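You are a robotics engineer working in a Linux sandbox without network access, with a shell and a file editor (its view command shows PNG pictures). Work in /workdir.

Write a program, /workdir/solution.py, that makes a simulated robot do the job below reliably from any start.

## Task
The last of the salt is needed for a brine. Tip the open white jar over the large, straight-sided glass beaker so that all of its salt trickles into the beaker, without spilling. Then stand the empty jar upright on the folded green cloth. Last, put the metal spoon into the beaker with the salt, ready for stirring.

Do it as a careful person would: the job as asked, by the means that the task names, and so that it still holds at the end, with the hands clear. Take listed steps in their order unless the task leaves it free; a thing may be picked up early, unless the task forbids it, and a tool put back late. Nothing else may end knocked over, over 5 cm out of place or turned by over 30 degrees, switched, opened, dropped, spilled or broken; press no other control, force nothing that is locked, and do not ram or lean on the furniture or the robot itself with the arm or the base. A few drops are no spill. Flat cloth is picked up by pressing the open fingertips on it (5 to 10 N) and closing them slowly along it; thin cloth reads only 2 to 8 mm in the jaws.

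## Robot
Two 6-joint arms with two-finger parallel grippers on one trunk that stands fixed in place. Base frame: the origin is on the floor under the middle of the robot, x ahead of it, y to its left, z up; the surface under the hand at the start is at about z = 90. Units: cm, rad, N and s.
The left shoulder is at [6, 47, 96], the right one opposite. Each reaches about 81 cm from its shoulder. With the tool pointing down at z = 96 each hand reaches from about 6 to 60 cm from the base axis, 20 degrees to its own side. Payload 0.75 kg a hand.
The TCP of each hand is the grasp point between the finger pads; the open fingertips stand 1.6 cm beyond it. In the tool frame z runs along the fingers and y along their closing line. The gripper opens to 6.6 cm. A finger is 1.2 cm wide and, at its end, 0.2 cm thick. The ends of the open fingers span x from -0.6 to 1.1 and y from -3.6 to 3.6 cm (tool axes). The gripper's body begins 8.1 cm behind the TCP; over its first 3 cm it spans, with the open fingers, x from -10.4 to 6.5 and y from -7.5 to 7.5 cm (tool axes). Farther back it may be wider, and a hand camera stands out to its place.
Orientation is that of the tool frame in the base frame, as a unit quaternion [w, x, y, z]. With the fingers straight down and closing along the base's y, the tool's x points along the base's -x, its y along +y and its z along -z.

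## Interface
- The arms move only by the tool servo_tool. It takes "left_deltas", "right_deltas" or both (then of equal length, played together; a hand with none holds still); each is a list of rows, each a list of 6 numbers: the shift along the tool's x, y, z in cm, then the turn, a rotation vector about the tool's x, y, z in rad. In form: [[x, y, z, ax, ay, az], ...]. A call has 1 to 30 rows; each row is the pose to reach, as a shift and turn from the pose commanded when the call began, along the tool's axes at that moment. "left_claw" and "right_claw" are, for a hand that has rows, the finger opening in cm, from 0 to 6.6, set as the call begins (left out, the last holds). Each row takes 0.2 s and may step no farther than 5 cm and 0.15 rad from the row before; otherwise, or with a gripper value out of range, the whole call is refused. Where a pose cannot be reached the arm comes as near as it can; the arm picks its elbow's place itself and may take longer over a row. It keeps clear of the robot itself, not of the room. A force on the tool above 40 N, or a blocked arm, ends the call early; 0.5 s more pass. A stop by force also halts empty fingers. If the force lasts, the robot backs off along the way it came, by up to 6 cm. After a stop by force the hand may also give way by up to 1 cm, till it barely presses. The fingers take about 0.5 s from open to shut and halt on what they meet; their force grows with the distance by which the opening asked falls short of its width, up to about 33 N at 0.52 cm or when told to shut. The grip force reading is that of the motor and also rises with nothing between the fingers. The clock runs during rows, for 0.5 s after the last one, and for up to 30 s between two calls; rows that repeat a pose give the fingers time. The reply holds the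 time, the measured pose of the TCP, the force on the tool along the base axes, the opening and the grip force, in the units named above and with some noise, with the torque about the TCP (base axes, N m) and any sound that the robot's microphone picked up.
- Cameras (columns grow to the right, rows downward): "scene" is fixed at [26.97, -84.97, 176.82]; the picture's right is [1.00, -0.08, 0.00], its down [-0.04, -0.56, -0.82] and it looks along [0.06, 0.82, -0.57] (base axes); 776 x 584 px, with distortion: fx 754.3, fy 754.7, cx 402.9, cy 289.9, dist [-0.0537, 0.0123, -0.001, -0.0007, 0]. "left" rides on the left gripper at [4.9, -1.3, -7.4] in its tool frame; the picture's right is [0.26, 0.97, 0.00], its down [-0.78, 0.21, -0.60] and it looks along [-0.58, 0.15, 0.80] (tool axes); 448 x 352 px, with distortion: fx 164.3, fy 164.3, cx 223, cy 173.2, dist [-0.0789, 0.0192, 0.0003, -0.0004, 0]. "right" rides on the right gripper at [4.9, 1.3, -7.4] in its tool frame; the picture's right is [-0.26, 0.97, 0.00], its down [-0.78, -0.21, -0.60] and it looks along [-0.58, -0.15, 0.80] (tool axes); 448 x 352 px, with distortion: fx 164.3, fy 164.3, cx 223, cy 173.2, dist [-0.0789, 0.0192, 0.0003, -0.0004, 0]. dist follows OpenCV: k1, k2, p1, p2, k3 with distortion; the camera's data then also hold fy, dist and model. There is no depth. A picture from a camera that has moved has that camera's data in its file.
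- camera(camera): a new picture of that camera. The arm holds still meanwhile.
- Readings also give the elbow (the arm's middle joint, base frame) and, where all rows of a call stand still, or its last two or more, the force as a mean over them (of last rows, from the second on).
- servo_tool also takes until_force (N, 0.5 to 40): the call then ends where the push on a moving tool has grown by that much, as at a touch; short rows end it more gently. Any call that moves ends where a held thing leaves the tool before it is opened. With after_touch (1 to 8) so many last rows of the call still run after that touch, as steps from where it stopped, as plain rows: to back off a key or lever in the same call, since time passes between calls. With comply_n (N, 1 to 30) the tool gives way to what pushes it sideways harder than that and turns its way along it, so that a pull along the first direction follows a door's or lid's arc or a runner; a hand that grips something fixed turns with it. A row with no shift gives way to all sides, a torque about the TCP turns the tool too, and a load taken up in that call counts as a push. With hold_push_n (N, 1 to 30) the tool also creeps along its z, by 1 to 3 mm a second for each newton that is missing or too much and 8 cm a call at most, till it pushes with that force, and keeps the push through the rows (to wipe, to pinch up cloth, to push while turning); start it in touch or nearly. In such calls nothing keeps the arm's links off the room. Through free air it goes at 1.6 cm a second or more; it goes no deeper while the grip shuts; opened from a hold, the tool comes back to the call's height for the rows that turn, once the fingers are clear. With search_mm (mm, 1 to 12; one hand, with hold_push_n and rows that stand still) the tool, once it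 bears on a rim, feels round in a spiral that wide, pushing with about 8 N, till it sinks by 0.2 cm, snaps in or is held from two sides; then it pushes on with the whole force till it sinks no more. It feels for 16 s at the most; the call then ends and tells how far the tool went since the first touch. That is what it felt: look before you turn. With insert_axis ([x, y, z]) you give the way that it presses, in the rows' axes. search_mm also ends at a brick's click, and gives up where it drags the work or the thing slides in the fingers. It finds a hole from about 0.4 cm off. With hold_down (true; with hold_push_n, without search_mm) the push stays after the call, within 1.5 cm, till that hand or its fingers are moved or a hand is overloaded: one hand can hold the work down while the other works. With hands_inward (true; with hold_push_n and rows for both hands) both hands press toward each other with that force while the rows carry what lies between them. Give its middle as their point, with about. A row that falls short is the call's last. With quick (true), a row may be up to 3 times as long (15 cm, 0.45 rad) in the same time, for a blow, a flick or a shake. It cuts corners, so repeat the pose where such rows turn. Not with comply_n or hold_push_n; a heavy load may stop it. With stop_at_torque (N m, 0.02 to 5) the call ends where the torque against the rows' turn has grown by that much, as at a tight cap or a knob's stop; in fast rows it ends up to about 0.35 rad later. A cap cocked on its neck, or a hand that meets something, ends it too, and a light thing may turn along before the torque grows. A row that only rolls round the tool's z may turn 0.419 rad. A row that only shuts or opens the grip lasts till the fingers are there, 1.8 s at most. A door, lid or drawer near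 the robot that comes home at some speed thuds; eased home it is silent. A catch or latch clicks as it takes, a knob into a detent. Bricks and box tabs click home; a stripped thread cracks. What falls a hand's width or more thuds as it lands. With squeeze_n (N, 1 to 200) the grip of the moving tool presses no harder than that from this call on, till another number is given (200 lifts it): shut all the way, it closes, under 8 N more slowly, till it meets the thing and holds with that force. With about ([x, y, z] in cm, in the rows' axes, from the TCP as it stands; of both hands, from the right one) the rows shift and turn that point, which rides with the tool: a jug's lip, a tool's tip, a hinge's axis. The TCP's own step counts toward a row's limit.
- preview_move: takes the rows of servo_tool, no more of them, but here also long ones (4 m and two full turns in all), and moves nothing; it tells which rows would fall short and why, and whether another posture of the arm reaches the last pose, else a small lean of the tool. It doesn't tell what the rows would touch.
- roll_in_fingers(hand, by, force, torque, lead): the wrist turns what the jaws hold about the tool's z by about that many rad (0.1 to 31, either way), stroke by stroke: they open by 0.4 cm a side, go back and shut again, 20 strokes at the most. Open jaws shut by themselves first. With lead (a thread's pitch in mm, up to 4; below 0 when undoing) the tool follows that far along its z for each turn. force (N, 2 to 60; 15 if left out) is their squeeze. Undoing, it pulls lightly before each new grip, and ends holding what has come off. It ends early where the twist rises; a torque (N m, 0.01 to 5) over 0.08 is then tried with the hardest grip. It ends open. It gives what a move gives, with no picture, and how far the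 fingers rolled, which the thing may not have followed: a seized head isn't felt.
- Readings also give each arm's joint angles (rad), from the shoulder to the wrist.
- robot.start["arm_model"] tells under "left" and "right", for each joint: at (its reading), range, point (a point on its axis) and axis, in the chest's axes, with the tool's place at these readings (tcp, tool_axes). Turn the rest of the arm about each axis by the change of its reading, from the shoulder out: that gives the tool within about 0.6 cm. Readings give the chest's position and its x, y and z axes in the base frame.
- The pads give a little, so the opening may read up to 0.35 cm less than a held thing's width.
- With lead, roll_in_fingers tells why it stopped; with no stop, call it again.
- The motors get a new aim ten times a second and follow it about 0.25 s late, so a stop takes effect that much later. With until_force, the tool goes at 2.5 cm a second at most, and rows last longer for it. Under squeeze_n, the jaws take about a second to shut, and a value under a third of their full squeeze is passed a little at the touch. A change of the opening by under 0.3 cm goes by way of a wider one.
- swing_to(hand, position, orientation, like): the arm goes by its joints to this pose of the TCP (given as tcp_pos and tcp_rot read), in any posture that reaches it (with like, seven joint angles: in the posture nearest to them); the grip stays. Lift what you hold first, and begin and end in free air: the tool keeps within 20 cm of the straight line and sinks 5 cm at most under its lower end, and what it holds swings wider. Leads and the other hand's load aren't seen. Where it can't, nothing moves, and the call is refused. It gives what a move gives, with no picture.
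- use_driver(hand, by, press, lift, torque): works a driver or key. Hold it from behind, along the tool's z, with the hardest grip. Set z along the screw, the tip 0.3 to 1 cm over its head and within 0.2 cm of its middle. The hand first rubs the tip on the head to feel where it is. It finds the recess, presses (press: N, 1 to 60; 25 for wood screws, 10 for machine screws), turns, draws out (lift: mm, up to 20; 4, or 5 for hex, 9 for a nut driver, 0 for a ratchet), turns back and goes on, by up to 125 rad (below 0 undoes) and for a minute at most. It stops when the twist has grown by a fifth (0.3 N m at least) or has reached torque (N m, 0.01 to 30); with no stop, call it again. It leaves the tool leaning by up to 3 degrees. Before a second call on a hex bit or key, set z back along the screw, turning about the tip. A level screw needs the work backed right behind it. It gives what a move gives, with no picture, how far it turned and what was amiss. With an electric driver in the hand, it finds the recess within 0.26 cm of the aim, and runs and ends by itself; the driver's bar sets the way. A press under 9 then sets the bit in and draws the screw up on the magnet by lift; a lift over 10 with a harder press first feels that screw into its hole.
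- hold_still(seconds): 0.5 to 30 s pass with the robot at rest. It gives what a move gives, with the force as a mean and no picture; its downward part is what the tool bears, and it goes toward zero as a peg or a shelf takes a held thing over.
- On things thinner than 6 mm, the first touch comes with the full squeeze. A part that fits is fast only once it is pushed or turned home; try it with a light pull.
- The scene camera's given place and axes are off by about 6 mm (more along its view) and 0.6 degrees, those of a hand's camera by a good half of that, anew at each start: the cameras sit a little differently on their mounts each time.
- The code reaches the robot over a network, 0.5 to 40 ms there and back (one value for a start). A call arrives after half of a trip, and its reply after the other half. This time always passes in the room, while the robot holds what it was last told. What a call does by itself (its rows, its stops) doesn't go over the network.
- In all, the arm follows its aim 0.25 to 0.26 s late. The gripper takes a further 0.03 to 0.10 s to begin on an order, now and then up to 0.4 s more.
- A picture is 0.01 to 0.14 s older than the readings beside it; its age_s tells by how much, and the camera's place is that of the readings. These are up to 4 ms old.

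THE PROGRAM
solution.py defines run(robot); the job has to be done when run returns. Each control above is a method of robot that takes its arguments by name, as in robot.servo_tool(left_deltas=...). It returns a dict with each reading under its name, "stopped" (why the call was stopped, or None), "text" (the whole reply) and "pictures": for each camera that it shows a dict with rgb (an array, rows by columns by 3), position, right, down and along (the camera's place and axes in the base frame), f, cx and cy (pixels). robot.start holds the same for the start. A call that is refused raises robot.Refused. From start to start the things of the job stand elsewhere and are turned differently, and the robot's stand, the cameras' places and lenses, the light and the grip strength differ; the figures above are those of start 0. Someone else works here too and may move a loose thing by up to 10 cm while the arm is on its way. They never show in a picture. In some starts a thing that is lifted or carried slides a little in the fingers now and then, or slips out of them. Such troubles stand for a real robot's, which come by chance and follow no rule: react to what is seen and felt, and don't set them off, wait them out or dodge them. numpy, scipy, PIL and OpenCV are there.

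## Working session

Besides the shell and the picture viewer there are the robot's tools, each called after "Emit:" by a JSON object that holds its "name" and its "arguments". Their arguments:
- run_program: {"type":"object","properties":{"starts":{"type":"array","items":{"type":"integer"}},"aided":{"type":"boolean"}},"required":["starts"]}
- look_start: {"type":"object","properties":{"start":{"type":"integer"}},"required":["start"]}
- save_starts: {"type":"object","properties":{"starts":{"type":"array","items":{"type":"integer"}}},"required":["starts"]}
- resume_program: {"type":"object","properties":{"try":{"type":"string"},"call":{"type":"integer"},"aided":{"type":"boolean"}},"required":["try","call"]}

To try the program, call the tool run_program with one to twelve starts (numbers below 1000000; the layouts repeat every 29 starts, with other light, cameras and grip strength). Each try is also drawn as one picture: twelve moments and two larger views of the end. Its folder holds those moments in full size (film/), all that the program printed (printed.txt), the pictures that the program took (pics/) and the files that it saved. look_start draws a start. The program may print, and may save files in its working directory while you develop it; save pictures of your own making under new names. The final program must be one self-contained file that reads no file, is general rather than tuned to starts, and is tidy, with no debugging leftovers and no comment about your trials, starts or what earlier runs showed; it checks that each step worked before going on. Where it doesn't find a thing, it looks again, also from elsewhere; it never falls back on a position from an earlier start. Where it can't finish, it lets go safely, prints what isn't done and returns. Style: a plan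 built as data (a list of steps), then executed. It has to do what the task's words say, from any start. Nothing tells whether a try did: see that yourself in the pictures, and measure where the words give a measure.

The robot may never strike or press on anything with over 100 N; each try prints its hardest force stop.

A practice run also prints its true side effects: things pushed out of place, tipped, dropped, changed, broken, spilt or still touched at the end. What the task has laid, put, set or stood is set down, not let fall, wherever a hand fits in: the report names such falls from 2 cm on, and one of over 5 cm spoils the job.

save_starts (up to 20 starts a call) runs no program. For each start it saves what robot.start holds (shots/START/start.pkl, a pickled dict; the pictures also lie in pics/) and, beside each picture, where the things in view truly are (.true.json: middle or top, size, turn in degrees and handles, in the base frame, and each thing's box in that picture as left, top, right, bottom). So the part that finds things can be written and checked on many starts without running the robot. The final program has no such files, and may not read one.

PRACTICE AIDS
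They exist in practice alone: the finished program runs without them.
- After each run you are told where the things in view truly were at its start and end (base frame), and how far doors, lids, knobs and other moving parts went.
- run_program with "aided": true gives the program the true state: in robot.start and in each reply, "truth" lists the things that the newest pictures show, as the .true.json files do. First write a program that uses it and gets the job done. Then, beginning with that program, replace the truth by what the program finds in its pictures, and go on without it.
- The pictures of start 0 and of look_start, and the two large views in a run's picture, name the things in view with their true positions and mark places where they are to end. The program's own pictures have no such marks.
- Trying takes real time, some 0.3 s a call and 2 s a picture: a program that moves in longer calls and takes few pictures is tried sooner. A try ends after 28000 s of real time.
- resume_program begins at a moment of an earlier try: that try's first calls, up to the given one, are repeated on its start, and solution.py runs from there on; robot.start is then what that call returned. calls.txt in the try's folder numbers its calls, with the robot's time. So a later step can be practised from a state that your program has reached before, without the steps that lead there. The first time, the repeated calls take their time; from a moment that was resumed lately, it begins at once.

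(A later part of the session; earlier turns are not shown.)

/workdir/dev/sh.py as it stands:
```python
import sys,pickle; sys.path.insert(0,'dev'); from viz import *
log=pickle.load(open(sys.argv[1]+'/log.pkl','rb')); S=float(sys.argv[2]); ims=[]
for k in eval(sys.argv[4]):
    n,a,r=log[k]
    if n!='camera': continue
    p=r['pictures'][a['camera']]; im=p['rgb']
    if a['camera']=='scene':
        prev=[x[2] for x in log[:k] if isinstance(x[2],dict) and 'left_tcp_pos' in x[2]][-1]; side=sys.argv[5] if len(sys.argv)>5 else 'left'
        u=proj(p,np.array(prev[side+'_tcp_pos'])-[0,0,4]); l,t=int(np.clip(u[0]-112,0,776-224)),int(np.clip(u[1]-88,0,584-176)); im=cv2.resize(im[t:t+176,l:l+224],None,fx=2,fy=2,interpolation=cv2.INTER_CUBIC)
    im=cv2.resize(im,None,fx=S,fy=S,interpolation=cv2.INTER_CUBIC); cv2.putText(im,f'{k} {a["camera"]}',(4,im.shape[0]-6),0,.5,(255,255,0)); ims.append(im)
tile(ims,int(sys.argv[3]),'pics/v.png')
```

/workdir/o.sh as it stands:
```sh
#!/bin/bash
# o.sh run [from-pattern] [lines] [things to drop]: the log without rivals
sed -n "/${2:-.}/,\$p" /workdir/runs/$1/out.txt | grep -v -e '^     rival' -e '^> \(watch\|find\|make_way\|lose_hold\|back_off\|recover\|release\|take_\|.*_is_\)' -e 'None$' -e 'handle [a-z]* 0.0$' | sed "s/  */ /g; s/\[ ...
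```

Emit:
{"name": "run_program", "arguments": {"starts": [31,34,40,41,43,47,50,51,52,53,54,55], "aided": true}}

```text
start 31: the program ran to its end; ended at 285 s after 192 calls; force stops 0; side effects: none; picture: runs/017_start31/film.png
truly, at the start (base frame, cm): salt jar middle [44.4, 19.4, 94.1], turned 123.0 degrees; large beaker middle [55.7, -4.9, 95.6], turned 100.0 degrees; folded cleaning cloth middle [48.4, 38.3, 91.0], turned -160.0 degrees; sample spoon middle [36.8, -11.9, 90.7], turned 132.0 degrees; analytical balance door middle [43.2, -35.2, 111.8], turned to 0.0 degrees (shut 0.0, open 100.0); analytical balance tare key middle [34.0, -40.0, 95.6], slid to -0.0 (shut 0.0, open 0.2); analytical balance middle [48.8, -35.0, 109.2], turned 0.0 degrees; analytical balance weighing pan middle [52.0, -35.0, 97.0], slid to -0.0 (shut 0.0, open 0.1); plastic beaker middle [44.0, -73.0, 95.6], turned 100.0 degrees
truly, at the end (base frame, cm): salt jar middle [48.6, 38.1, 96.2], turned 171.0 degrees; large beaker middle [55.7, -4.9, 95.6], turned 100.0 degrees; folded cleaning cloth middle [48.4, 38.3, 91.0], turned -160.0 degrees; sample spoon middle [56.5, -4.9, 96.5], turned -140.0 degrees; analytical balance door middle [43.2, -35.2, 111.8], turned to 0.0 degrees (shut 0.0, open 100.0); analytical balance middle [48.8, -35.0, 109.2], turned 0.0 degrees; lid middle [58.0, 5.0, 90.7], turned 0.0 degrees; analytical balance weighing pan middle [52.0, -35.0, 97.0], slid to -0.0 (shut 0.0, open 0.1); analytical balance tare key middle [34.0, -40.0, 95.6], slid to -0.0 (shut 0.0, open 0.2)
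truly, parts that move: analytical balance door turns from 0 (shut) to 100 (open) degrees: 0 at the start, 0 to 0 on the way, 0 at the end; analytical balance tare key slides from 0 (shut) to 2 (open) mm: -0 at the start, -0 to -0 on the way, -0 at the end; analytical balance weighing pan slides from 0 (shut) to 1 (open) mm: -0 at the start, -0 to -0 on the way, -0 at the end; standards drawer slides from 0 (shut) to 380 (open) mm: 0 at the start, 0 to 0 on the way, 0 at the end; archive drawer slides from 0 (shut) to 380 (open) mm: 0 at the start, 0 to 0 on the way, 0 at the end
To pour the salt into the beaker: the left arm did not get there: stopped in row 7 (left hand): the held thing left the tool; the commanded pose is now the measured one.
To put the spoon into the beaker: the right arm can't follow that path.
Done: the salt and the spoon are in the beaker, and the jar stands on the cloth.

start 34: the program ran to its end; ended at 442 s after 309 calls; force stops 0; side effects: none; picture: runs/017_start34/film.png
truly, at the start (base frame, cm): salt jar middle [44.5, 8.3, 94.1], turned -128.0 degrees; large beaker middle [59.4, -11.7, 95.6], turned -155.0 degrees; folded cleaning cloth middle [70.0, 32.7, 91.0], turned -86.0 degrees; sample spoon middle [40.1, -9.5, 90.7], turned 53.0 degrees; analytical balance door middle [43.2, -40.2, 111.8], turned to 0.0 degrees (shut 0.0, open 100.0); analytical balance tare key middle [34.0, -45.0, 95.6], slid to -0.0 (shut 0.0, open 0.2); analytical balance middle [48.8, -40.0, 109.2], turned 0.0 degrees; analytical balance weighing pan middle [52.0, -40.0, 97.0], slid to -0.0 (shut 0.0, open 0.1); plastic beaker middle [44.0, -78.0, 95.6], turned 100.0 degrees
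truly, at the end (base frame, cm): salt jar middle [70.1, 32.8, 96.2], turned -173.0 degrees; large beaker middle [59.4, -11.7, 95.6], turned -155.0 degrees; folded cleaning cloth middle [70.0, 32.7, 91.0], turned -86.0 degrees; sample spoon middle [61.4, -12.2, 97.0], turned -169.0 degrees; analytical balance door middle [43.2, -40.2, 111.8], turned to 0.0 degrees (shut 0.0, open 100.0); analytical balance middle [48.8, -40.0, 109.2], turned 0.0 degrees; analytical balance weighing pan middle [52.0, -40.0, 97.0], slid to -0.0 (shut 0.0, open 0.1); analytical balance tare key middle [34.0, -45.0, 95.6], slid to -0.0 (shut 0.0, open 0.2); lid middle [69.3, 10.0, 90.7], turned 0.0 degrees
truly, parts that move: analytical balance door turns from 0 (shut) to 100 (open) degrees: 0 at the start, 0 to 0 on the way, 0 at the end; analytical balance tare key slides from 0 (shut) to 2 (open) mm: -0 at the start, -0 to -0 on the way, -0 at the end; analytical balance weighing pan slides from 0 (shut) to 1 (open) mm: -0 at the start, -0 to -0 on the way, -0 at the end; standards drawer slides from 0 (shut) to 380 (open) mm: 0 at the start, 0 to 0 on the way, 0 at the end; archive drawer slides from 0 (shut) to 380 (open) mm: 0 at the start, 0 to 0 on the way, 0 at the end
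Done: the salt and the spoon are in the beaker, and the jar stands on the cloth.

start 40: the program ran to its end; ended at 298 s after 196 calls; force stops 0; side effects: none; picture: runs/017_start40/film.png
truly, at the start (base frame, cm): salt jar middle [36.4, -7.3, 94.1], turned 53.0 degrees; large beaker middle [54.9, -15.4, 95.6], turned 50.0 degrees; folded cleaning cloth middle [46.4, 22.1, 91.0], turned -122.0 degrees; sample spoon middle [40.0, -26.4, 90.7], turned 0.0 degrees; analytical balance door middle [43.2, -40.2, 111.8], turned to 0.0 degrees (shut 0.0, open 100.0); analytical balance tare key middle [34.0, -45.0, 95.6], slid to -0.0 (shut 0.0, open 0.2); analytical balance middle [48.8, -40.0, 109.2], turned 0.0 degrees; analytical balance weighing pan middle [52.0, -40.0, 97.0], slid to -0.0 (shut 0.0, open 0.1); plastic beaker middle [44.0, -78.0, 95.6], turned 100.0 degrees
truly, at the end (base frame, cm): salt jar middle [46.7, 21.8, 96.2], turned 72.0 degrees; large beaker middle [54.9, -15.4, 95.6], turned 50.0 degrees; folded cleaning cloth middle [46.4, 22.1, 91.0], turned -122.0 degrees; sample spoon middle [56.4, -15.1, 96.8], turned 164.0 degrees; analytical balance door middle [43.2, -40.2, 111.8], turned to 0.0 degrees (shut 0.0, open 100.0); analytical balance middle [48.8, -40.0, 109.2], turned 0.0 degrees; analytical balance weighing pan middle [52.0, -40.0, 97.0], slid to -0.0 (shut 0.0, open 0.1); analytical balance tare key middle [34.0, -45.0, 95.6], slid to -0.0 (shut 0.0, open 0.2); lid middle [58.0, -2.4, 90.7], turned 0.0 degrees
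truly, parts that move: analytical balance door turns from 0 (shut) to 100 (open) degrees: 0 at the start, 0 to 0 on the way, 0 at the end; analytical balance tare key slides from 0 (shut) to 2 (open) mm: -0 at the start, -0 to -0 on the way, -0 at the end; analytical balance weighing pan slides from 0 (shut) to 1 (open) mm: -0 at the start, -0 to -0 on the way, -0 at the end; standards drawer slides from 0 (shut) to 380 (open) mm: 0 at the start, 0 to 0 on the way, 0 at the end; archive drawer slides from 0 (shut) to 380 (open) mm: 0 at the start, 0 to 0 on the way, 0 at the end
Done: the salt and the spoon are in the beaker, and the jar stands on the cloth.

start 41: the program ran to its end; ended at 420 s after 279 calls; force stops 0; side effects: none; picture: runs/017_start41/film.png
truly, at the start (base frame, cm): salt jar middle [41.4, 7.1, 94.1], turned -165.0 degrees; large beaker middle [61.2, -6.2, 95.6], turned -87.0 degrees; folded cleaning cloth middle [59.0, 32.3, 91.0], turned 97.0 degrees; sample spoon middle [51.5, -5.5, 90.7], turned 85.0 degrees; analytical balance door middle [38.2, -40.2, 111.8], turned to 0.0 degrees (shut 0.0, open 100.0); analytical balance tare key middle [29.0, -45.0, 95.6], slid to -0.0 (shut 0.0, open 0.2); analytical balance middle [43.8, -40.0, 109.2], turned 0.0 degrees; analytical balance weighing pan middle [47.0, -40.0, 97.0], slid to -0.0 (shut 0.0, open 0.1); plastic beaker middle [39.0, -78.0, 95.6], turned 100.0 degrees
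truly, at the end (base frame, cm): salt jar middle [59.0, 32.4, 96.2], turned -133.0 degrees; large beaker middle [61.2, -6.2, 95.6], turned -87.0 degrees; folded cleaning cloth middle [59.0, 32.3, 91.0], turned 97.0 degrees; sample spoon middle [62.5, -8.3, 97.0], turned 110.0 degrees; lid middle [71.8, 10.0, 90.7], turned 0.0 degrees; analytical balance middle [43.8, -40.0, 109.2], turned 0.0 degrees; analytical balance weighing pan middle [47.0, -40.0, 97.0], slid to -0.0 (shut 0.0, open 0.1); analytical balance door middle [38.2, -40.2, 111.8], turned to 0.0 degrees (shut 0.0, open 100.0); analytical balance tare key middle [29.0, -45.0, 95.6], slid to -0.0 (shut 0.0, open 0.2)
truly, parts that move: analytical balance door turns from 0 (shut) to 100 (open) degrees: 0 at the start, 0 to 0 on the way, 0 at the end; analytical balance tare key slides from 0 (shut) to 2 (open) mm: -0 at the start, -0 to -0 on the way, -0 at the end; analytical balance weighing pan slides from 0 (shut) to 1 (open) mm: -0 at the start, -0 to -0 on the way, -0 at the end; archive drawer slides from 0 (shut) to 380 (open) mm: 0 at the start, 0 to 0 on the way, 0 at the end
To put the spoon into the beaker: the right arm did not get there: stopped in row 9 (right hand): the held thing left the tool; the commanded pose is now the measured one.
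To put the spoon into the beaker: the spoon or the beaker is no longer where it was.
To put the spoon into the beaker: the jaws shut to 0.01 cm, which doesn't fit the spoon.
To put the spoon into the beaker: the jaws shut to 0.0 cm, which doesn't fit the spoon.
To put the spoon into the beaker: the jaws shut to 0.02 cm, which doesn't fit the spoon.
To put the spoon into the beaker: the right arm can't follow that path.
Done: the salt and the spoon are in the beaker, and the jar stands on the cloth.

start 43: the program ran to its end; ended at 323 s after 202 calls; force stops 0; side effects: spilled 104 ml or g; spoon is still touched; something was spilt; picture: runs/017_start43/film.png
truly, at the start (base frame, cm): salt jar middle [32.7, 17.7, 94.1], turned -146.0 degrees; large beaker middle [59.1, -3.6, 95.6], turned -157.0 degrees; folded cleaning cloth middle [43.9, 41.6, 91.0], turned 158.0 degrees; sample spoon middle [32.8, -1.7, 90.7], turned -165.0 degrees; analytical balance door middle [38.2, -35.2, 111.8], turned to 0.0 degrees (shut 0.0, open 100.0); analytical balance tare key middle [29.0, -40.0, 95.6], slid to -0.0 (shut 0.0, open 0.2); plastic beaker middle [39.0, -73.0, 95.6], turned 100.0 degrees; analytical balance middle [43.8, -35.0, 109.2], turned 0.0 degrees; analytical balance weighing pan middle [47.0, -35.0, 97.0], slid to -0.0 (shut 0.0, open 0.1); standards drawer middle [41.5, 38.3, 74.7], slid to 0.0 (shut 0.0, open 38.0)
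truly, at the end (base frame, cm): salt jar middle [43.9, 41.4, 96.2], turned -16.0 degrees; large beaker middle [59.1, -3.6, 95.6], turned -157.0 degrees; folded cleaning cloth middle [43.9, 41.6, 91.0], turned 158.0 degrees; sample spoon middle [35.6, -9.8, 95.0], turned -163.0 degrees; archive drawer middle [41.5, -21.5, 74.7], slid to 0.0 (shut 0.0, open 38.0); analytical balance weighing pan middle [47.0, -35.0, 97.0], slid to -0.0 (shut 0.0, open 0.1); analytical balance middle [43.8, -35.0, 109.2], turned 0.0 degrees; lid middle [57.3, 15.0, 90.7], turned 0.0 degrees; analytical balance door middle [38.2, -35.2, 111.8], turned to 0.0 degrees (shut 0.0, open 100.0); standards drawer middle [41.5, 38.3, 74.7], slid to 0.0 (shut 0.0, open 38.0)
truly, parts that move: analytical balance door turns from 0 (shut) to 100 (open) degrees: 0 at the start, 0 to 0 on the way, 0 at the end; analytical balance tare key slides from 0 (shut) to 2 (open) mm: -0 at the start, -0 to -0 on the way, -0 at the end; analytical balance weighing pan slides from 0 (shut) to 1 (open) mm: -0 at the start, -0 to -0 on the way, -0 at the end; standards drawer slides from 0 (shut) to 380 (open) mm: 0 at the start, 0 to 0 on the way, 0 at the end; archive drawer slides from 0 (shut) to 380 (open) mm: 0 at the start, 0 to 0 on the way, 0 at the end
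To put the spoon into the beaker: the jaws shut to 0.0 cm, which doesn't fit the spoon.
To put the spoon into the beaker: the beaker is nowhere to be seen.
To put the spoon into the beaker: the right arm has no clear way there.
To put the spoon into the beaker: the right arm has no clear way there.
To put the spoon into the beaker: the right arm has no clear way there.
To put the spoon into the beaker: the right arm has no clear way there.
To put the spoon into the beaker: the right arm has no clear way there.
To put the spoon into the beaker: the right arm has no clear way there.
To set down what is held: the right arm has no clear way there.
To set down what is held: the right arm has no clear way there.
To set down what is held: the right arm has no clear way there.
Not done: put the spoon into the beaker; set down what is held.

start 47: the program ran to its end; ended at 187 s after 112 calls; force stops 0; side effects: none; picture: runs/017_start47/film.png
truly, at the start (base frame, cm): salt jar middle [30.6, 9.7, 94.1], turned 12.0 degrees; large beaker middle [46.6, 5.8, 95.6], turned 148.0 degrees; folded cleaning cloth middle [33.2, 33.4, 91.0], turned 95.0 degrees; sample spoon middle [43.6, -14.1, 90.7], turned 33.0 degrees; analytical balance door middle [38.2, -40.3, 111.8], turned to 0.0 degrees (shut 0.0, open 100.0); analytical balance tare key middle [29.0, -45.0, 95.6], slid to -0.0 (shut 0.0, open 0.2); analytical balance middle [43.8, -40.0, 109.2], turned 0.0 degrees; analytical balance weighing pan middle [47.0, -40.0, 97.0], slid to -0.0 (shut 0.0, open 0.1); plastic beaker middle [39.0, -78.0, 95.6], turned 100.0 degrees; lid middle [53.0, 20.3, 90.7], turned 0.0 degrees; standards drawer middle [41.5, 33.3, 74.7], slid to 0.0 (shut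 0.0, open 38.0)
truly, at the end (base frame, cm): salt jar middle [32.8, 34.0, 96.2], turned 72.0 degrees; large beaker middle [46.6, 5.8, 95.6], turned 148.0 degrees; folded cleaning cloth middle [33.2, 33.4, 91.0], turned 95.0 degrees; sample spoon middle [48.3, 7.2, 97.2], turned -137.0 degrees; lid middle [53.0, 20.3, 90.7], turned 0.0 degrees; analytical balance door middle [38.2, -40.3, 111.8], turned to 0.0 degrees (shut 0.0, open 100.0); analytical balance middle [43.8, -40.0, 109.2], turned 0.0 degrees; analytical balance weighing pan middle [47.0, -40.0, 97.0], slid to -0.0 (shut 0.0, open 0.1); standards drawer middle [41.5, 33.3, 74.7], slid to 0.0 (shut 0.0, open 38.0); analytical balance tare key middle [29.0, -45.0, 95.6], slid to -0.0 (shut 0.0, open 0.2)
truly, parts that move: analytical balance door turns from 0 (shut) to 100 (open) degrees: 0 at the start, 0 to 0 on the way, 0 at the end; analytical balance tare key slides from 0 (shut) to 2 (open) mm: -0 at the start, -0 to -0 on the way, -0 at the end; analytical balance weighing pan slides from 0 (shut) to 1 (open) mm: -0 at the start, -0 to -0 on the way, -0 at the end; standards drawer slides from 0 (shut) to 380 (open) mm: 0 at the start, 0 to 0 on the way, 0 at the end; archive drawer slides from 0 (shut) to 380 (open) mm: 0 at the start, 0 to 0 on the way, 0 at the end
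Done: the salt and the spoon are in the beaker, and the jar stands on the cloth.

start 50: the program ran to its end; ended at 350 s after 208 calls; force stops 0; side effects: none; picture: runs/017_start50/film.png
truly, at the start (base frame, cm): salt jar middle [38.0, 19.3, 94.1], turned -57.0 degrees; large beaker middle [55.0, 14.4, 95.6], turned -166.0 degrees; folded cleaning cloth middle [55.4, 43.3, 91.0], turned 0.0 degrees; sample spoon middle [45.1, -3.5, 90.7], turned 172.0 degrees; analytical balance door middle [43.2, -40.2, 111.8], turned to 0.0 degrees (shut 0.0, open 100.0); analytical balance tare key middle [34.0, -45.0, 95.6], slid to -0.0 (shut 0.0, open 0.2); analytical balance middle [48.8, -40.0, 109.2], turned 0.0 degrees; analytical balance weighing pan middle [52.0, -40.0, 97.0], slid to -0.0 (shut 0.0, open 0.1); plastic beaker middle [44.0, -78.0, 95.6], turned 100.0 degrees; lid middle [58.0, 26.9, 90.7], turned 0.0 degrees
truly, at the end (base frame, cm): salt jar middle [55.3, 43.6, 96.2], turned 10.0 degrees; large beaker middle [55.0, 14.4, 95.6], turned -166.0 degrees; folded cleaning cloth middle [55.4, 43.3, 91.0], turned 1.0 degrees; sample spoon middle [55.4, 13.4, 96.8], turned 150.0 degrees; analytical balance door middle [43.2, -40.2, 111.8], turned to 0.0 degrees (shut 0.0, open 100.0); lid middle [58.0, 26.9, 90.7], turned 0.0 degrees; analytical balance middle [48.8, -40.0, 109.2], turned 0.0 degrees; analytical balance weighing pan middle [52.0, -40.0, 97.0], slid to -0.0 (shut 0.0, open 0.1)
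truly, parts that move: analytical balance door turns from 0 (shut) to 100 (open) degrees: 0 at the start, 0 to 0 on the way, 0 at the end; analytical balance tare key slides from 0 (shut) to 2 (open) mm: -0 at the start, -0 to -0 on the way, -0 at the end; analytical balance weighing pan slides from 0 (shut) to 1 (open) mm: -0 at the start, -0 to -0 on the way, -0 at the end; standards drawer slides from 0 (shut) to 380 (open) mm: 0 at the start, 0 to 0 on the way, 0 at the end; archive drawer slides from 0 (shut) to 380 (open) mm: 0 at the start, 0 to 0 on the way, 0 at the end
To put the spoon into the beaker: the spoon has shifted in the fingers.
Done: the salt and the spoon are in the beaker, and the jar stands on the cloth.

start 51: the program ran to its end; ended at 188 s after 128 calls; force stops 0; side effects: none; picture: runs/017_start51/film.png
truly, at the start (base frame, cm): salt jar middle [36.3, 8.1, 94.1], turned 46.0 degrees; large beaker middle [49.3, -6.7, 95.6], turned -5.0 degrees; folded cleaning cloth middle [54.8, 42.9, 91.0], turned -62.0 degrees; sample spoon middle [37.6, -9.6, 90.7], turned -56.0 degrees; analytical balance door middle [43.2, -40.2, 111.8], turned to 0.0 degrees (shut 0.0, open 100.0); analytical balance tare key middle [34.0, -45.0, 95.6], slid to -0.0 (shut 0.0, open 0.2); analytical balance middle [48.8, -40.0, 109.2], turned 0.0 degrees; analytical balance weighing pan middle [52.0, -40.0, 97.0], slid to -0.0 (shut 0.0, open 0.1); plastic beaker middle [44.0, -78.0, 95.6], turned 100.0 degrees
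truly, at the end (base frame, cm): salt jar middle [54.5, 43.0, 96.2], turned 93.0 degrees; large beaker middle [49.3, -6.7, 95.6], turned -5.0 degrees; folded cleaning cloth middle [54.8, 42.9, 91.0], turned -62.0 degrees; sample spoon middle [51.2, -6.5, 97.3], turned 167.0 degrees; analytical balance door middle [43.2, -40.2, 111.8], turned to 0.0 degrees (shut 0.0, open 100.0); analytical balance middle [48.8, -40.0, 109.2], turned 0.0 degrees; lid middle [61.6, 10.0, 90.7], turned 0.0 degrees; analytical balance weighing pan middle [52.0, -40.0, 97.0], slid to -0.0 (shut 0.0, open 0.1); analytical balance tare key middle [34.0, -45.0, 95.6], slid to -0.0 (shut 0.0, open 0.2)
truly, parts that move: analytical balance door turns from 0 (shut) to 100 (open) degrees: 0 at the start, 0 to 0 on the way, 0 at the end; analytical balance tare key slides from 0 (shut) to 2 (open) mm: -0 at the start, -0 to -0 on the way, -0 at the end; analytical balance weighing pan slides from 0 (shut) to 1 (open) mm: -0 at the start, -0 to -0 on the way, -0 at the end; standards drawer slides from 0 (shut) to 380 (open) mm: 0 at the start, 0 to 0 on the way, 0 at the end; archive drawer slides from 0 (shut) to 380 (open) mm: 0 at the start, 0 to 0 on the way, 0 at the end
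Done: the salt and the spoon are in the beaker, and the jar stands on the cloth.

start 52: the program ran to its end; ended at 257 s after 162 calls; force stops 1, the hardest at 40 N; side effects: none; picture: runs/017_start52/film.png
truly, at the start (base frame, cm): salt jar middle [41.3, 7.1, 94.1], turned 20.0 degrees; large beaker middle [50.9, -10.8, 95.6], turned 154.0 degrees; folded cleaning cloth middle [39.5, 37.7, 91.0], turned -14.0 degrees; sample spoon middle [34.9, -11.5, 90.7], turned 97.0 degrees; analytical balance door middle [38.2, -35.2, 111.8], turned to 0.0 degrees (shut 0.0, open 100.0); analytical balance tare key middle [29.0, -40.0, 95.6], slid to -0.0 (shut 0.0, open 0.2); plastic beaker middle [39.0, -73.0, 95.6], turned 100.0 degrees; analytical balance middle [43.8, -35.0, 109.2], turned 0.0 degrees; analytical balance weighing pan middle [47.0, -35.0, 97.0], slid to -0.0 (shut 0.0, open 0.1); standards drawer middle [41.5, 38.3, 74.7], slid to 0.0 (shut 0.0, open 38.0)
truly, at the end (base frame, cm): salt jar middle [39.6, 37.8, 96.2], turned 90.0 degrees; large beaker middle [50.9, -10.8, 95.6], turned 154.0 degrees; folded cleaning cloth middle [39.5, 37.7, 91.0], turned -14.0 degrees; sample spoon middle [52.4, -9.7, 97.1], turned -171.0 degrees; analytical balance door middle [38.2, -35.2, 111.8], turned to 0.0 degrees (shut 0.0, open 100.0); lid middle [53.0, 7.9, 90.7], turned 0.0 degrees; analytical balance middle [43.8, -35.0, 109.2], turned 0.0 degrees; analytical balance weighing pan middle [47.0, -35.0, 97.0], slid to -0.0 (shut 0.0, open 0.1); analytical balance tare key middle [29.0, -40.0, 95.6], slid to -0.0 (shut 0.0, open 0.2)
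truly, parts that move: analytical balance door turns from 0 (shut) to 100 (open) degrees: 0 at the start, 0 to 0 on the way, 0 at the end; analytical balance tare key slides from 0 (shut) to 2 (open) mm: -0 at the start, -0 to -0 on the way, -0 at the end; analytical balance weighing pan slides from 0 (shut) to 1 (open) mm: -0 at the start, -0 to -0 on the way, -0 at the end; standards drawer slides from 0 (shut) to 380 (open) mm: 0 at the start, 0 to 0 on the way, 0 at the end; archive drawer slides from 0 (shut) to 380 (open) mm: 0 at the start, 0 to 0 on the way, 0 at the end
Done: the salt and the spoon are in the beaker, and the jar stands on the cloth.

start 53: the program ran to its end; ended at 175 s after 113 calls; force stops 0; side effects: none; picture: runs/017_start53/film.png
truly, at the start (base frame, cm): salt jar middle [38.0, 21.1, 94.1], turned -117.0 degrees; large beaker middle [54.6, 1.8, 95.6], turned -16.0 degrees; folded cleaning cloth middle [46.7, 41.9, 91.0], turned 114.0 degrees; sample spoon middle [35.3, -9.9, 90.7], turned 83.0 degrees; analytical balance door middle [43.2, -40.2, 111.8], turned to 0.0 degrees (shut 0.0, open 100.0); analytical balance tare key middle [34.0, -45.0, 95.6], slid to -0.0 (shut 0.0, open 0.2); analytical balance middle [48.8, -40.0, 109.2], turned 0.0 degrees; analytical balance weighing pan middle [52.0, -40.0, 97.0], slid to -0.0 (shut 0.0, open 0.1); plastic beaker middle [44.0, -78.0, 95.6], turned 100.0 degrees
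truly, at the end (base frame, cm): salt jar middle [46.3, 41.3, 96.2], turned -26.0 degrees; large beaker middle [54.6, 1.8, 95.6], turned -16.0 degrees; folded cleaning cloth middle [46.7, 41.9, 91.0], turned 114.0 degrees; sample spoon middle [56.0, 2.1, 96.8], turned -155.0 degrees; lid middle [58.0, 19.1, 90.7], turned 0.0 degrees; analytical balance door middle [43.2, -40.2, 111.8], turned to 0.0 degrees (shut 0.0, open 100.0); analytical balance middle [48.8, -40.0, 109.2], turned 0.0 degrees; analytical balance weighing pan middle [52.0, -40.0, 97.0], slid to -0.0 (shut 0.0, open 0.1)
truly, parts that move: analytical balance door turns from 0 (shut) to 100 (open) degrees: 0 at the start, 0 to 0 on the way, 0 at the end; analytical balance tare key slides from 0 (shut) to 2 (open) mm: -0 at the start, -0 to -0 on the way, -0 at the end; analytical balance weighing pan slides from 0 (shut) to 1 (open) mm: -0 at the start, -0 to -0 on the way, -0 at the end; standards drawer slides from 0 (shut) to 380 (open) mm: 0 at the start, 0 to 0 on the way, 0 at the end; archive drawer slides from 0 (shut) to 380 (open) mm: 0 at the start, 0 to 0 on the way, 0 at the end
Done: the salt and the spoon are in the beaker, and the jar stands on the cloth.

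start 54: the program ran to its end; ended at 182 s after 119 calls; force stops 0; side effects: none; picture: runs/017_start54/film.png
truly, at the start (base frame, cm): salt jar middle [41.5, 4.1, 94.1], turned -105.0 degrees; large beaker middle [50.1, -10.4, 95.6], turned 46.0 degrees; folded cleaning cloth middle [43.7, 23.8, 91.0], turned -96.0 degrees; sample spoon middle [35.0, -18.2, 90.7], turned 0.0 degrees; analytical balance door middle [38.2, -35.2, 111.8], turned to 0.0 degrees (shut 0.0, open 100.0); analytical balance tare key middle [29.0, -40.0, 95.6], slid to -0.0 (shut 0.0, open 0.2); plastic beaker middle [39.0, -73.0, 95.6], turned 100.0 degrees; analytical balance middle [43.8, -35.0, 109.2], turned 0.0 degrees; analytical balance weighing pan middle [47.0, -35.0, 97.0], slid to -0.0 (shut 0.0, open 0.1); standards drawer middle [41.5, 38.3, 74.7], slid to 0.0 (shut 0.0, open 38.0)
truly, at the end (base frame, cm): salt jar middle [44.3, 24.1, 96.2], turned -54.0 degrees; large beaker middle [50.1, -10.4, 95.6], turned 46.0 degrees; folded cleaning cloth middle [43.7, 23.8, 91.0], turned -96.0 degrees; sample spoon middle [51.9, -9.9, 97.3], turned -161.0 degrees; analytical balance door middle [38.2, -35.2, 111.8], turned to 0.0 degrees (shut 0.0, open 100.0); lid middle [53.0, 5.8, 90.7], turned 0.0 degrees; analytical balance tare key middle [29.0, -40.0, 95.6], slid to -0.0 (shut 0.0, open 0.2); analytical balance middle [43.8, -35.0, 109.2], turned 0.0 degrees; analytical balance weighing pan middle [47.0, -35.0, 97.0], slid to -0.0 (shut 0.0, open 0.1)
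truly, parts that move: analytical balance door turns from 0 (shut) to 100 (open) degrees: 0 at the start, 0 to 0 on the way, 0 at the end; analytical balance tare key slides from 0 (shut) to 2 (open) mm: -0 at the start, -0 to -0 on the way, -0 at the end; analytical balance weighing pan slides from 0 (shut) to 1 (open) mm: -0 at the start, -0 to -0 on the way, -0 at the end; standards drawer slides from 0 (shut) to 380 (open) mm: 0 at the start, 0 to 0 on the way, 0 at the end; archive drawer slides from 0 (shut) to 380 (open) mm: 0 at the start, 0 to 0 on the way, 0 at the end
Done: the salt and the spoon are in the beaker, and the jar stands on the cloth.

start 55: the program ran to its end; ended at 174 s after 110 calls; force stops 0; side effects: none; picture: runs/017_start55/film.png
truly, at the start (base frame, cm): salt jar middle [36.6, 25.9, 94.1], turned 87.0 degrees; large beaker middle [48.9, 1.0, 95.6], turned 46.0 degrees; folded cleaning cloth middle [30.9, 44.8, 91.0], turned 87.0 degrees; sample spoon middle [35.8, 5.3, 90.7], turned -101.0 degrees; analytical balance door middle [38.2, -25.2, 111.8], turned to 0.0 degrees (shut 0.0, open 100.0); analytical balance tare key middle [29.0, -30.0, 95.6], slid to -0.0 (shut 0.0, open 0.2); plastic beaker middle [39.0, -63.0, 95.6], turned 100.0 degrees; analytical balance middle [43.8, -25.0, 109.2], turned 0.0 degrees; lid middle [53.0, 18.1, 90.7], turned 0.0 degrees
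truly, at the end (base frame, cm): salt jar middle [30.5, 43.7, 96.2], turned -149.0 degrees; large beaker middle [48.9, 1.0, 95.6], turned 46.0 degrees; folded cleaning cloth middle [30.9, 44.8, 91.0], turned 87.0 degrees; sample spoon middle [49.4, -1.0, 97.0], turned 123.0 degrees; analytical balance door middle [38.2, -25.2, 111.8], turned to 0.0 degrees (shut 0.0, open 100.0); analytical balance middle [43.8, -25.0, 109.2], turned 0.0 degrees; analytical balance tare key middle [29.0, -30.0, 95.6], slid to -0.0 (shut 0.0, open 0.2); analytical balance weighing pan middle [47.0, -25.0, 97.0], slid to -0.0 (shut 0.0, open 0.1); lid middle [53.0, 18.1, 90.7], turned 0.0 degrees
truly, parts that move: analytical balance door turns from 0 (shut) to 100 (open) degrees: 0 at the start, 0 to 0 on the way, 0 at the end; analytical balance tare key slides from 0 (shut) to 2 (open) mm: -0 at the start, -0 to -0 on the way, -0 at the end; analytical balance weighing pan slides from 0 (shut) to 1 (open) mm: -0 at the start, -0 to -0 on the way, -0 at the end
Done: the salt and the spoon are in the beaker, and the jar stands on the cloth.
```

```bash
cd /workdir && ./o.sh 017_start43 . 75
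```

```text
> knows_bench
> survey
 l 3.8 [31.9 28.8 112.3]
 l 6.8 [26.1 14.6 116.6]
 l 9.9 [40.4 15.9 117.2]
 look #7 srllll 2.7s | J20 [0.1 0.1 0.] s1.13 l0.97 l1.08 l1.12 | B22 [-27.9 14.7 0.] s0.58 
 l 15.1 [30.5 22.3 107.4]
 r 23.1 [32.5 -1.7 111.4]
 look #13 lr 0.7s | J20 [0.1 0.1 0.] l1.03 r0.99 | B22 [-27.5 15.3 0.] l0.48 r0.34 
> knows_bench
 style left 1.5 [-1. 0.52 0.]
 style right 1.2 [1. 0.52 0.]
> hold_jar left
> pick_up_jar left
 r 28.1 [15.8 -8.2 108.4]
 l 33.0 [34.2 26.1 100.5]
 look #18 slr 0.5s | J20 [0.2 0.1 0.] s1.13 l0.95 r0.76 | B22 [-27.4 15.3 0.] s0.54 
 l 36.1 [33.4 21.5 97.9]
 l 37.6 [33.3 21.5 98.]
 look #21 l 0.1s | J20 [0.3 0. 0.] l0.77 | B22 [-27.4 15.3 0.] 
 l 39.3 [33.6 21.6 98.1]
 look #23 l 0.2s | J20 [0.2 0. 0.] l0.86 | B22 [-27.4 15.3 0.] 
 l 41.6 [33.2 18.5 98.]
 l 43.1 [33.1 18.6 98.3]
 look #26 l 0.3s | J20 [0.2 0. 0.] l0.79 | B22 [-27.4 15.3 0.] 
> grip left jar 
 jaws 0 5.96 29.1
 l 47.5 [33. 18.6 101.7]
 look #31 slr 0.7s | J [0.2 -0.1 0.] held [-0.19 0. 1.06] [-0.99 0. -0.13] w5.93 | B22 [-27.5 15.3 0.] s0.46 
> pour
 style left 1.6 [-1. 0.52 0.]
 l 52.7 [27.8 14.4 111.5]
> check_over_beaker jar 
 look #35 slr 0.9s | J [0.3 0. -0.] held [-0.15 0. 0.87] [-0.99 0. -0.16] w5.96 | B22 [-27.5 15.3 0.] 
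 r 58.1 [30.1 -9.3 103.]
 look #41 slr 0.6s | J [0.3 0. 0.] held [-0.18 0. 1.02] [-0.99 0. -0.13] w5.96 | B22 [-27.5 15.4 0.] r0.33 
 l 62.0 [28.9 12.9 107.9]
 look #45 slr 0.9s | J [0.3 -0. 0.1] held [-0.09 0. 0.79] [-0.98 0. -0.21] w5.92 | B22 [-27.6 15.4 0.] r0.34 
 l 69.5 [31.5 12.6 106.2]
 look #49 slr 0.8s | J [0.4 -0. -0.] held [-0.16 0. 0.89] [-0.98 0. -0.19] w5.92 | B22 [-27.6 15.4 0.] 
 l 78.3 [32.4 13.4 105.2]
 l 89.0 [27.6 14.5 111.6]
 look #57 slr 0.8s | J [0.2 0. -0.] held [0.2 0. 1.03] [-0.97 0. -0.22] w5.89 | B22 [-27.7 15.6 0.] r0.33 
 speckle scene 11.2
> hold_jar left
 look #60 slr 0.6s | J [0.2 0. -0.] held [0.2 0. 1.] [-0.97 0. -0.22] w5.89 | B22 [-27.7 15.6 0.] r0.36 
> stand_jar
> set_jar_down cloth
 l 97.6 [43.2 40.9 103.6]
 look #66 slr 0.7s | J [0.2 0. -0.1] held [0.54 0. 1.14] [-0.97 0. -0.22] w5.89 | B22 [-27.7 15.7 0.] r0.31 
 l 100.0 [43.2 41.1 102.3]
 l 101.6 [43.2 40.9 102.5]
 l 103.5 [43.2 40.9 101.4]
 l 105.0 [43.2 41. 101.2]
 l 106.5 [43.3 41. 101.]
 l 108.0 [43.3 41. 101.1]
 jaws 6.6 6.59 0.0
 l 112.1 [40.7 39.4 101.7]
 l 114.0 [36.7 37.2 104.6]
 look #78 slr 0.7s | J24 [0.2 0. -0.1] s1.04 l1.23 | B22 [-27.7 15.6 0.] r0.38 
 l 122.2 [44.8 41.4 109.3]
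 look #82 l 0.2s | J24 [0.2 0. -0.1] l0.96 | B22 [-27.7 15.6 0.] 
 speckle left 1.38
> pick_up_spoon
 look #85 slr 6.2s | J24 [0.2 0. -0.1] s1.04 l0.96 | B22 [-27.8 15.7 0.] r0.43 
 r 135.9 [28.8 -18.7 117.8]
 look #91 slr 5.9s | J24 [0.2 0. -0.1] s1.04 l0.95 | B22 [-27.8 15.7 0.] 
 l 145.4 [35.8 16.7 112.7]
 look #95 slr 5.9s | J24 [0.2 0. -0.1] s0.79 | B22 [-27.8 15.7 0.] | S26 [0.2 0. 0.] s0.80 l0.61 r0.68 
 l 159.4 [23.1 33.7 112.7]
 jaws 2.8 2.79 0.0
 r 168.1 [33.9 -1.7 97.2]
 look #102 slr 0.7s | J24 [0.2 0. -0.1] s1.04 l1.10 | B22 [-27.8 15.7 0.] | S26 [0.1 -0.1 0.] s0.84 r0.68 
 r 171.0 [33.7 -1.7 93.3]
 r 172.9 [33.9 -1.8 92.3]
```

View /workdir/runs/017_start43/film.png

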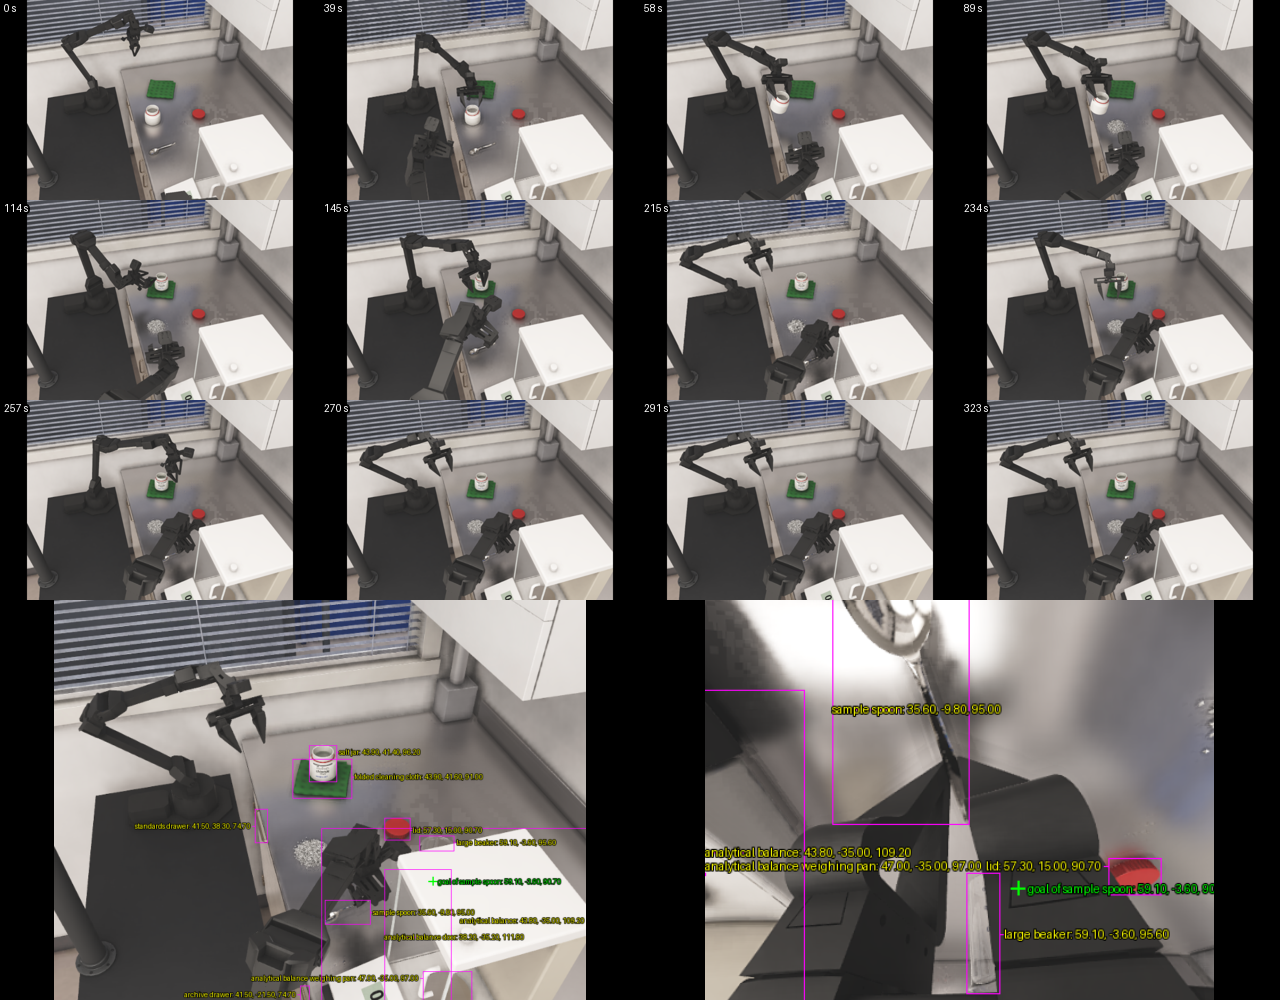

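```bash
cd /workdir && sed -n 1,40p runs/017_start43/out.txt | grep -e 'rival beaker' -e look | cut -c1-130; python3 dev/sh.py runs/017_start43 1.0 3 '[3,5,7,12,13,41]' right; sed -n 1,182p src/3_vision.py
```

```text
     rival beaker [ 30.7  10.4 101.7] True 0.34 s0.58/0.9 l0.42/0.6
     rival beaker [ 59.5  -3.7 100.7] False 0.07 l0.34/1.0 l0.33/1.0
     rival beaker [ 30.5   8.7 100.9] False 0.24 s0.56/0.9 l0.33/0.4 l0.32/0.7 l0.22/0.3
 look #7 srllll 2.7s | J20 [0.1 0.1 0. ] s1.13 l0.97 l1.08 l1.12 | B22 [-27.9  14.7   0. ] s0.58 | C [ 0.2 -0.3] L [57. 15.]
 look #13 lr 0.7s | J20 [0.1 0.1 0. ] l1.03 r0.99 | B22 [-27.5  15.3   0. ] l0.48 r0.34 | C [0.5 0.1] L [58. 15.]
 look #18 slr 0.5s | J20 [0.2 0.1 0. ] s1.13 l0.95 r0.76 | B22 [-27.4  15.3   0. ] s0.54 | C [ 0.2 -0. ] L [57. 15.]
 look #21 l 0.1s | J20 [0.3 0.  0. ] l0.77 | B22 [-27.4  15.3   0. ]  | C False L False


# ---------------------------------------------------------------- pictures

def sample(image, pixels, outside=0.0):
    return map_coordinates(image, pixels.reshape(-1, 2).T[::-1], order=1, cval=outside).reshape(pixels.shape[:-1])


def blurred(image, sigma):
    return cv2.GaussianBlur(image, (0, 0), float(sigma))


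def across(directions):
    return unit(directions[..., ::-1] * [-1, 1])


class View:
    """One picture, the camera that took it, and how far each pixel sees before something known is in the way."""

    def __init__(self, camera, picture):
        self.camera, self.rgb = camera, picture["rgb"]
        self.focal, self.distortion = picture["f"], np.array(picture["dist"], float)
        self.lens = np.array([[picture["f"], 0, picture["cx"]], [0, picture["fy"], picture["cy"]], [0, 0, 1.0]])
        self.position = np.array(picture["position"], float)
        self.axes = rotation(rotation_vector(np.stack([picture[k] for k in ("right", "down", "along")], 1)))
        self.sight = np.full(self.rgb.shape[:2], 300, np.float32)

    @cached_property
    def colours(self):
        return blurred(self.rgb.astype(np.float32), 0.6) + 10

    @cached_property
    def grey(self):
        return np.log(self.colours.mean(2))

    def tint(self, channel):
        tint = np.log(self.colours[..., channel] / np.delete(self.colours, channel, 2).max(2))
        return tint - np.median(tint)

    @cached_property
    def red(self):
        return self.tint(0)

    @cached_property
    def grain(self):
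        """The direction across edges as cosine and sine of twice its angle; near zero where there is none."""
        gy, gx = np.gradient(self.grey)
        xx, yy, xy = (blurred(product, 0.9) for product in (gx * gx, gy * gy, gx * gy))
        energy = xx + yy + 0.008 ** 2 + 2 * np.median(xx + yy)
        return np.dstack([(xx - yy) / energy, 2 * xy / energy])

    def pixels(self, local):
        """Pixels of points that are given in the camera's own frame."""
        k1, k2, p1, p2, k3 = self.distortion
        depth = np.maximum(local[..., 2], 1e-3)
        x, y = local[..., 0] / depth, local[..., 1] / depth
        r2 = np.minimum(x * x + y * y, 9)
        gain = 1 + r2 * (k1 + r2 * (k2 + r2 * k3)) + 2 * np.clip(p1 * y + p2 * x, -0.1, 0.1)
        return np.stack([x * gain + p2 * r2, y * gain + p1 * r2], -1) * self.lens.diagonal()[:2] + self.lens[:2, 2]

    def project(self, points):
        return self.pixels((points - self.position) @ self.axes)

    def sees(self, points):
        return sample(self.sight, self.project(points)) > length(points - self.position)

    def trace(self, outline):
        """Pixels, normals, pixels per cm and visibility of an outline's points."""
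        pixels, far = self.project(outline.points), length(outline.points - self.position)
        normals = across(self.project(outline.points + 0.01 * outline.tangents) - pixels)
        return pixels, normals, self.focal / far, outline.shown & (sample(self.sight, pixels) > far)

    def hide_behind(self, corners, far=None):
        """Note that a convex body with these corners is in the way."""
        pairs = np.array(list(itertools.combinations(corners, 2)))
        local = (np.linspace(pairs[:, 0], pairs[:, 1], 12).reshape(-1, 3) - self.position) @ self.axes
        local = local[local[:, 2] > 0.38 * length(local)]
        if not len(local):
            return
        hull = cv2.convexHull(self.pixels(local).astype(np.int32))
        mask = cv2.fillConvexPoly(np.zeros(self.sight.shape, np.uint8), hull, 1)
        mask = cv2.dilate(mask, np.ones((7, 7))) > 0
        far = length(corners.mean(0) - self.position) if far is None else far
        self.sight[mask] = np.minimum(self.sight[mask], far)

    def hide_behind_balls(self, middles, radii):
        depth, far = (middles - self.position) @ self.axes[:, 2], length(middles - self.position)
        layer, pixels = self.sight.copy(), self.project(middles)
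        for k in np.argsort(-far):
            if depth[k] > max(0.45 * far[k], 8):
                cv2.circle(layer, pixels[k].astype(int), int(self.focal * (radii[k] + 0.6) / depth[k]), far[k], -1)
        self.sight = np.minimum(self.sight, layer)

    def hide_colours(self):
        """Leave out what is red or green: glass and steel aren't."""
        self.sight[cv2.dilate(np.maximum(self.red, self.tint(1)), np.ones((5, 5))) > 0.25] = 0

    def straight_lines(self):
        """Each straight edge as the normal of its plane, its middle ray (camera frame) and its angle's spread."""
        lens, size = self.lens.copy(), self.rgb.shape[1::-1]
        if self.camera != "scene":
            lens[:2] *= [1.3, 1.3, 1.45]
            size = tuple(int(1.45 * n) for n in size)
        maps = cv2.initUndistortRectifyMap(self.lens, self.distortion, None, lens, size, cv2.CV_32FC1)
        flat = cv2.remap(self.rgb.mean(2, dtype=np.float32), *maps, cv2.INTER_CUBIC, borderMode=cv2.BORDER_REPLICATE)
        flat = np.clip(128 + 2 * (flat - blurred(flat, 12)), 0, 255).astype(np.uint8)
        free = cv2.erode(cv2.remap(self.sight, *maps, cv2.INTER_NEAREST), np.ones((7, 7)))
        found = cv2.createLineSegmentDetector().detect(flat)[0]
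        ends = np.zeros((0, 2, 2)) if found is None else found.reshape(-1, 2, 2).astype(float)
        ends = ends[(length(ends[:, 0] - ends[:, 1]) > 18) & (sample(free, ends.mean(1)) > 25)]
        rays = unit(np.dstack([(ends - lens[:2, 2]) / lens.diagonal()[:2], np.ones(ends.shape[:2])]))
        return (unit(np.cross(rays[:, 0], rays[:, 1])), unit(rays.sum(1)),
                np.hypot(0.006, 0.4 / length(ends[:, 0] - ends[:, 1])))


# ---------------------------------------------------------------- the outlines of things

Outline = namedtuple("Outline", "points tangents kinds shown")
EDGE, FAINT, BRIGHT, RED, BLANK = range(5)


def round_outline(top, frame, eye, rims, sides):
    """Outline of a turned body, seen from eye. Its circles are given as (radius, depth under the top)."""
    top, axis = top[..., None, :], frame[..., None, :, 2]
    height = dot(eye - top, axis)
    aside = eye - top - height[..., None] * axis
    far, front = length(aside) + 1e-9, unit(aside)
    flank = np.cross(axis, front)
    parts = []

    def outward(angle):
        return np.cos(angle)[..., None] * front + np.sin(angle)[..., None] * flank

    for (radius, depth), whole, count, kind, shown in rims(height / np.hypot(height, far)):
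        extent = np.full(far.shape, np.pi) if whole else np.arccos(np.minimum(radius / far, 1))
        angle = extent * np.linspace(-1, 1, 2 * count + 1)[1::2]
        parts.append((top - depth * axis + radius * outward(angle), outward(angle + np.pi / 2), kind,
                      shown & (extent > 0.6)))
    for (start, end, count, kind), sign in itertools.product(sides, (1, -1)):
        radius, depth = np.linspace(start, end, count).T
        slope = (end[0] - start[0]) / (end[1] - start[1])
        cosine = (start[0] - slope * (height + start[1])) / far
        out = outward(sign * np.arccos(np.clip(cosine, -1, 1)))
        points = top - depth[:, None] * axis + radius[:, None] * out
        parts.append((points, np.broadcast_to(slope * out - axis, points.shape), kind, np.abs(cosine) < 0.8))
    return Outline(np.concatenate([p[0] for p in parts], -2), np.concatenate([p[1] for p in parts], -2),
                   np.concatenate([np.full(p[0].shape[-2], p[2]) for p in parts]),
                   np.concatenate([np.broadcast_to(p[3], p[0].shape[:-1]) for p in parts], -1))


def jar_outline(top, frame, eye):
    def rims(elevation):
        return [((3.24, 1.54), False, 26, RED, True),
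                ((2.96, 0.04), True, 28, BRIGHT, elevation > 0.2),
                ((NECK_RADIUS - 0.03, 0.0), False, 18, EDGE, elevation < 0.02),
                ((JAR_RADIUS - 0.07, 7.85), False, 12, EDGE, True)]
    return round_outline(top, frame, eye, rims, [((NECK_RADIUS, 0.3), (NECK_RADIUS, 1.1), 3, EDGE),
                                                 ((JAR_RADIUS, 3.4), (JAR_RADIUS, 7.4), 9, EDGE)])


def beaker_outline(top, frame, eye):
    def rims(_):
        return [((RIM_RADIUS, 0.1), True, 36, FAINT, True),
                ((BEAKER_RADIUS - 0.1, BEAKER_HEIGHT - 0.1), False, 12, FAINT, True)]
    return round_outline(top, frame, eye, rims, [((BEAKER_RADIUS, 1.2), (BEAKER_RADIUS, 10.2), 14, FAINT)])


def wire(line, spacing, kind=EDGE):
    """Evenly spaced points along a polyline, with their tangents and kind."""
    line = np.array(line, float)
    run = np.r_[0, np.cumsum(length(np.diff(line, axis=0)))]
    marks = np.arange(spacing / 2, run[-1], spacing)
    return (resample(line, run, marks), unit(resample(line, run, marks + 0.2) - resample(line, run, marks - 0.2)),
            np.full(len(marks), kind))


def wire_outline(wires, origin, frame):
    points, tangents, kinds = (np.concatenate(part) for part in zip(*wires))
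    return Outline(origin[..., None, :] + points @ transposed(frame), tangents @ transposed(frame),
                   kinds, np.ones(len(kinds), bool))
```

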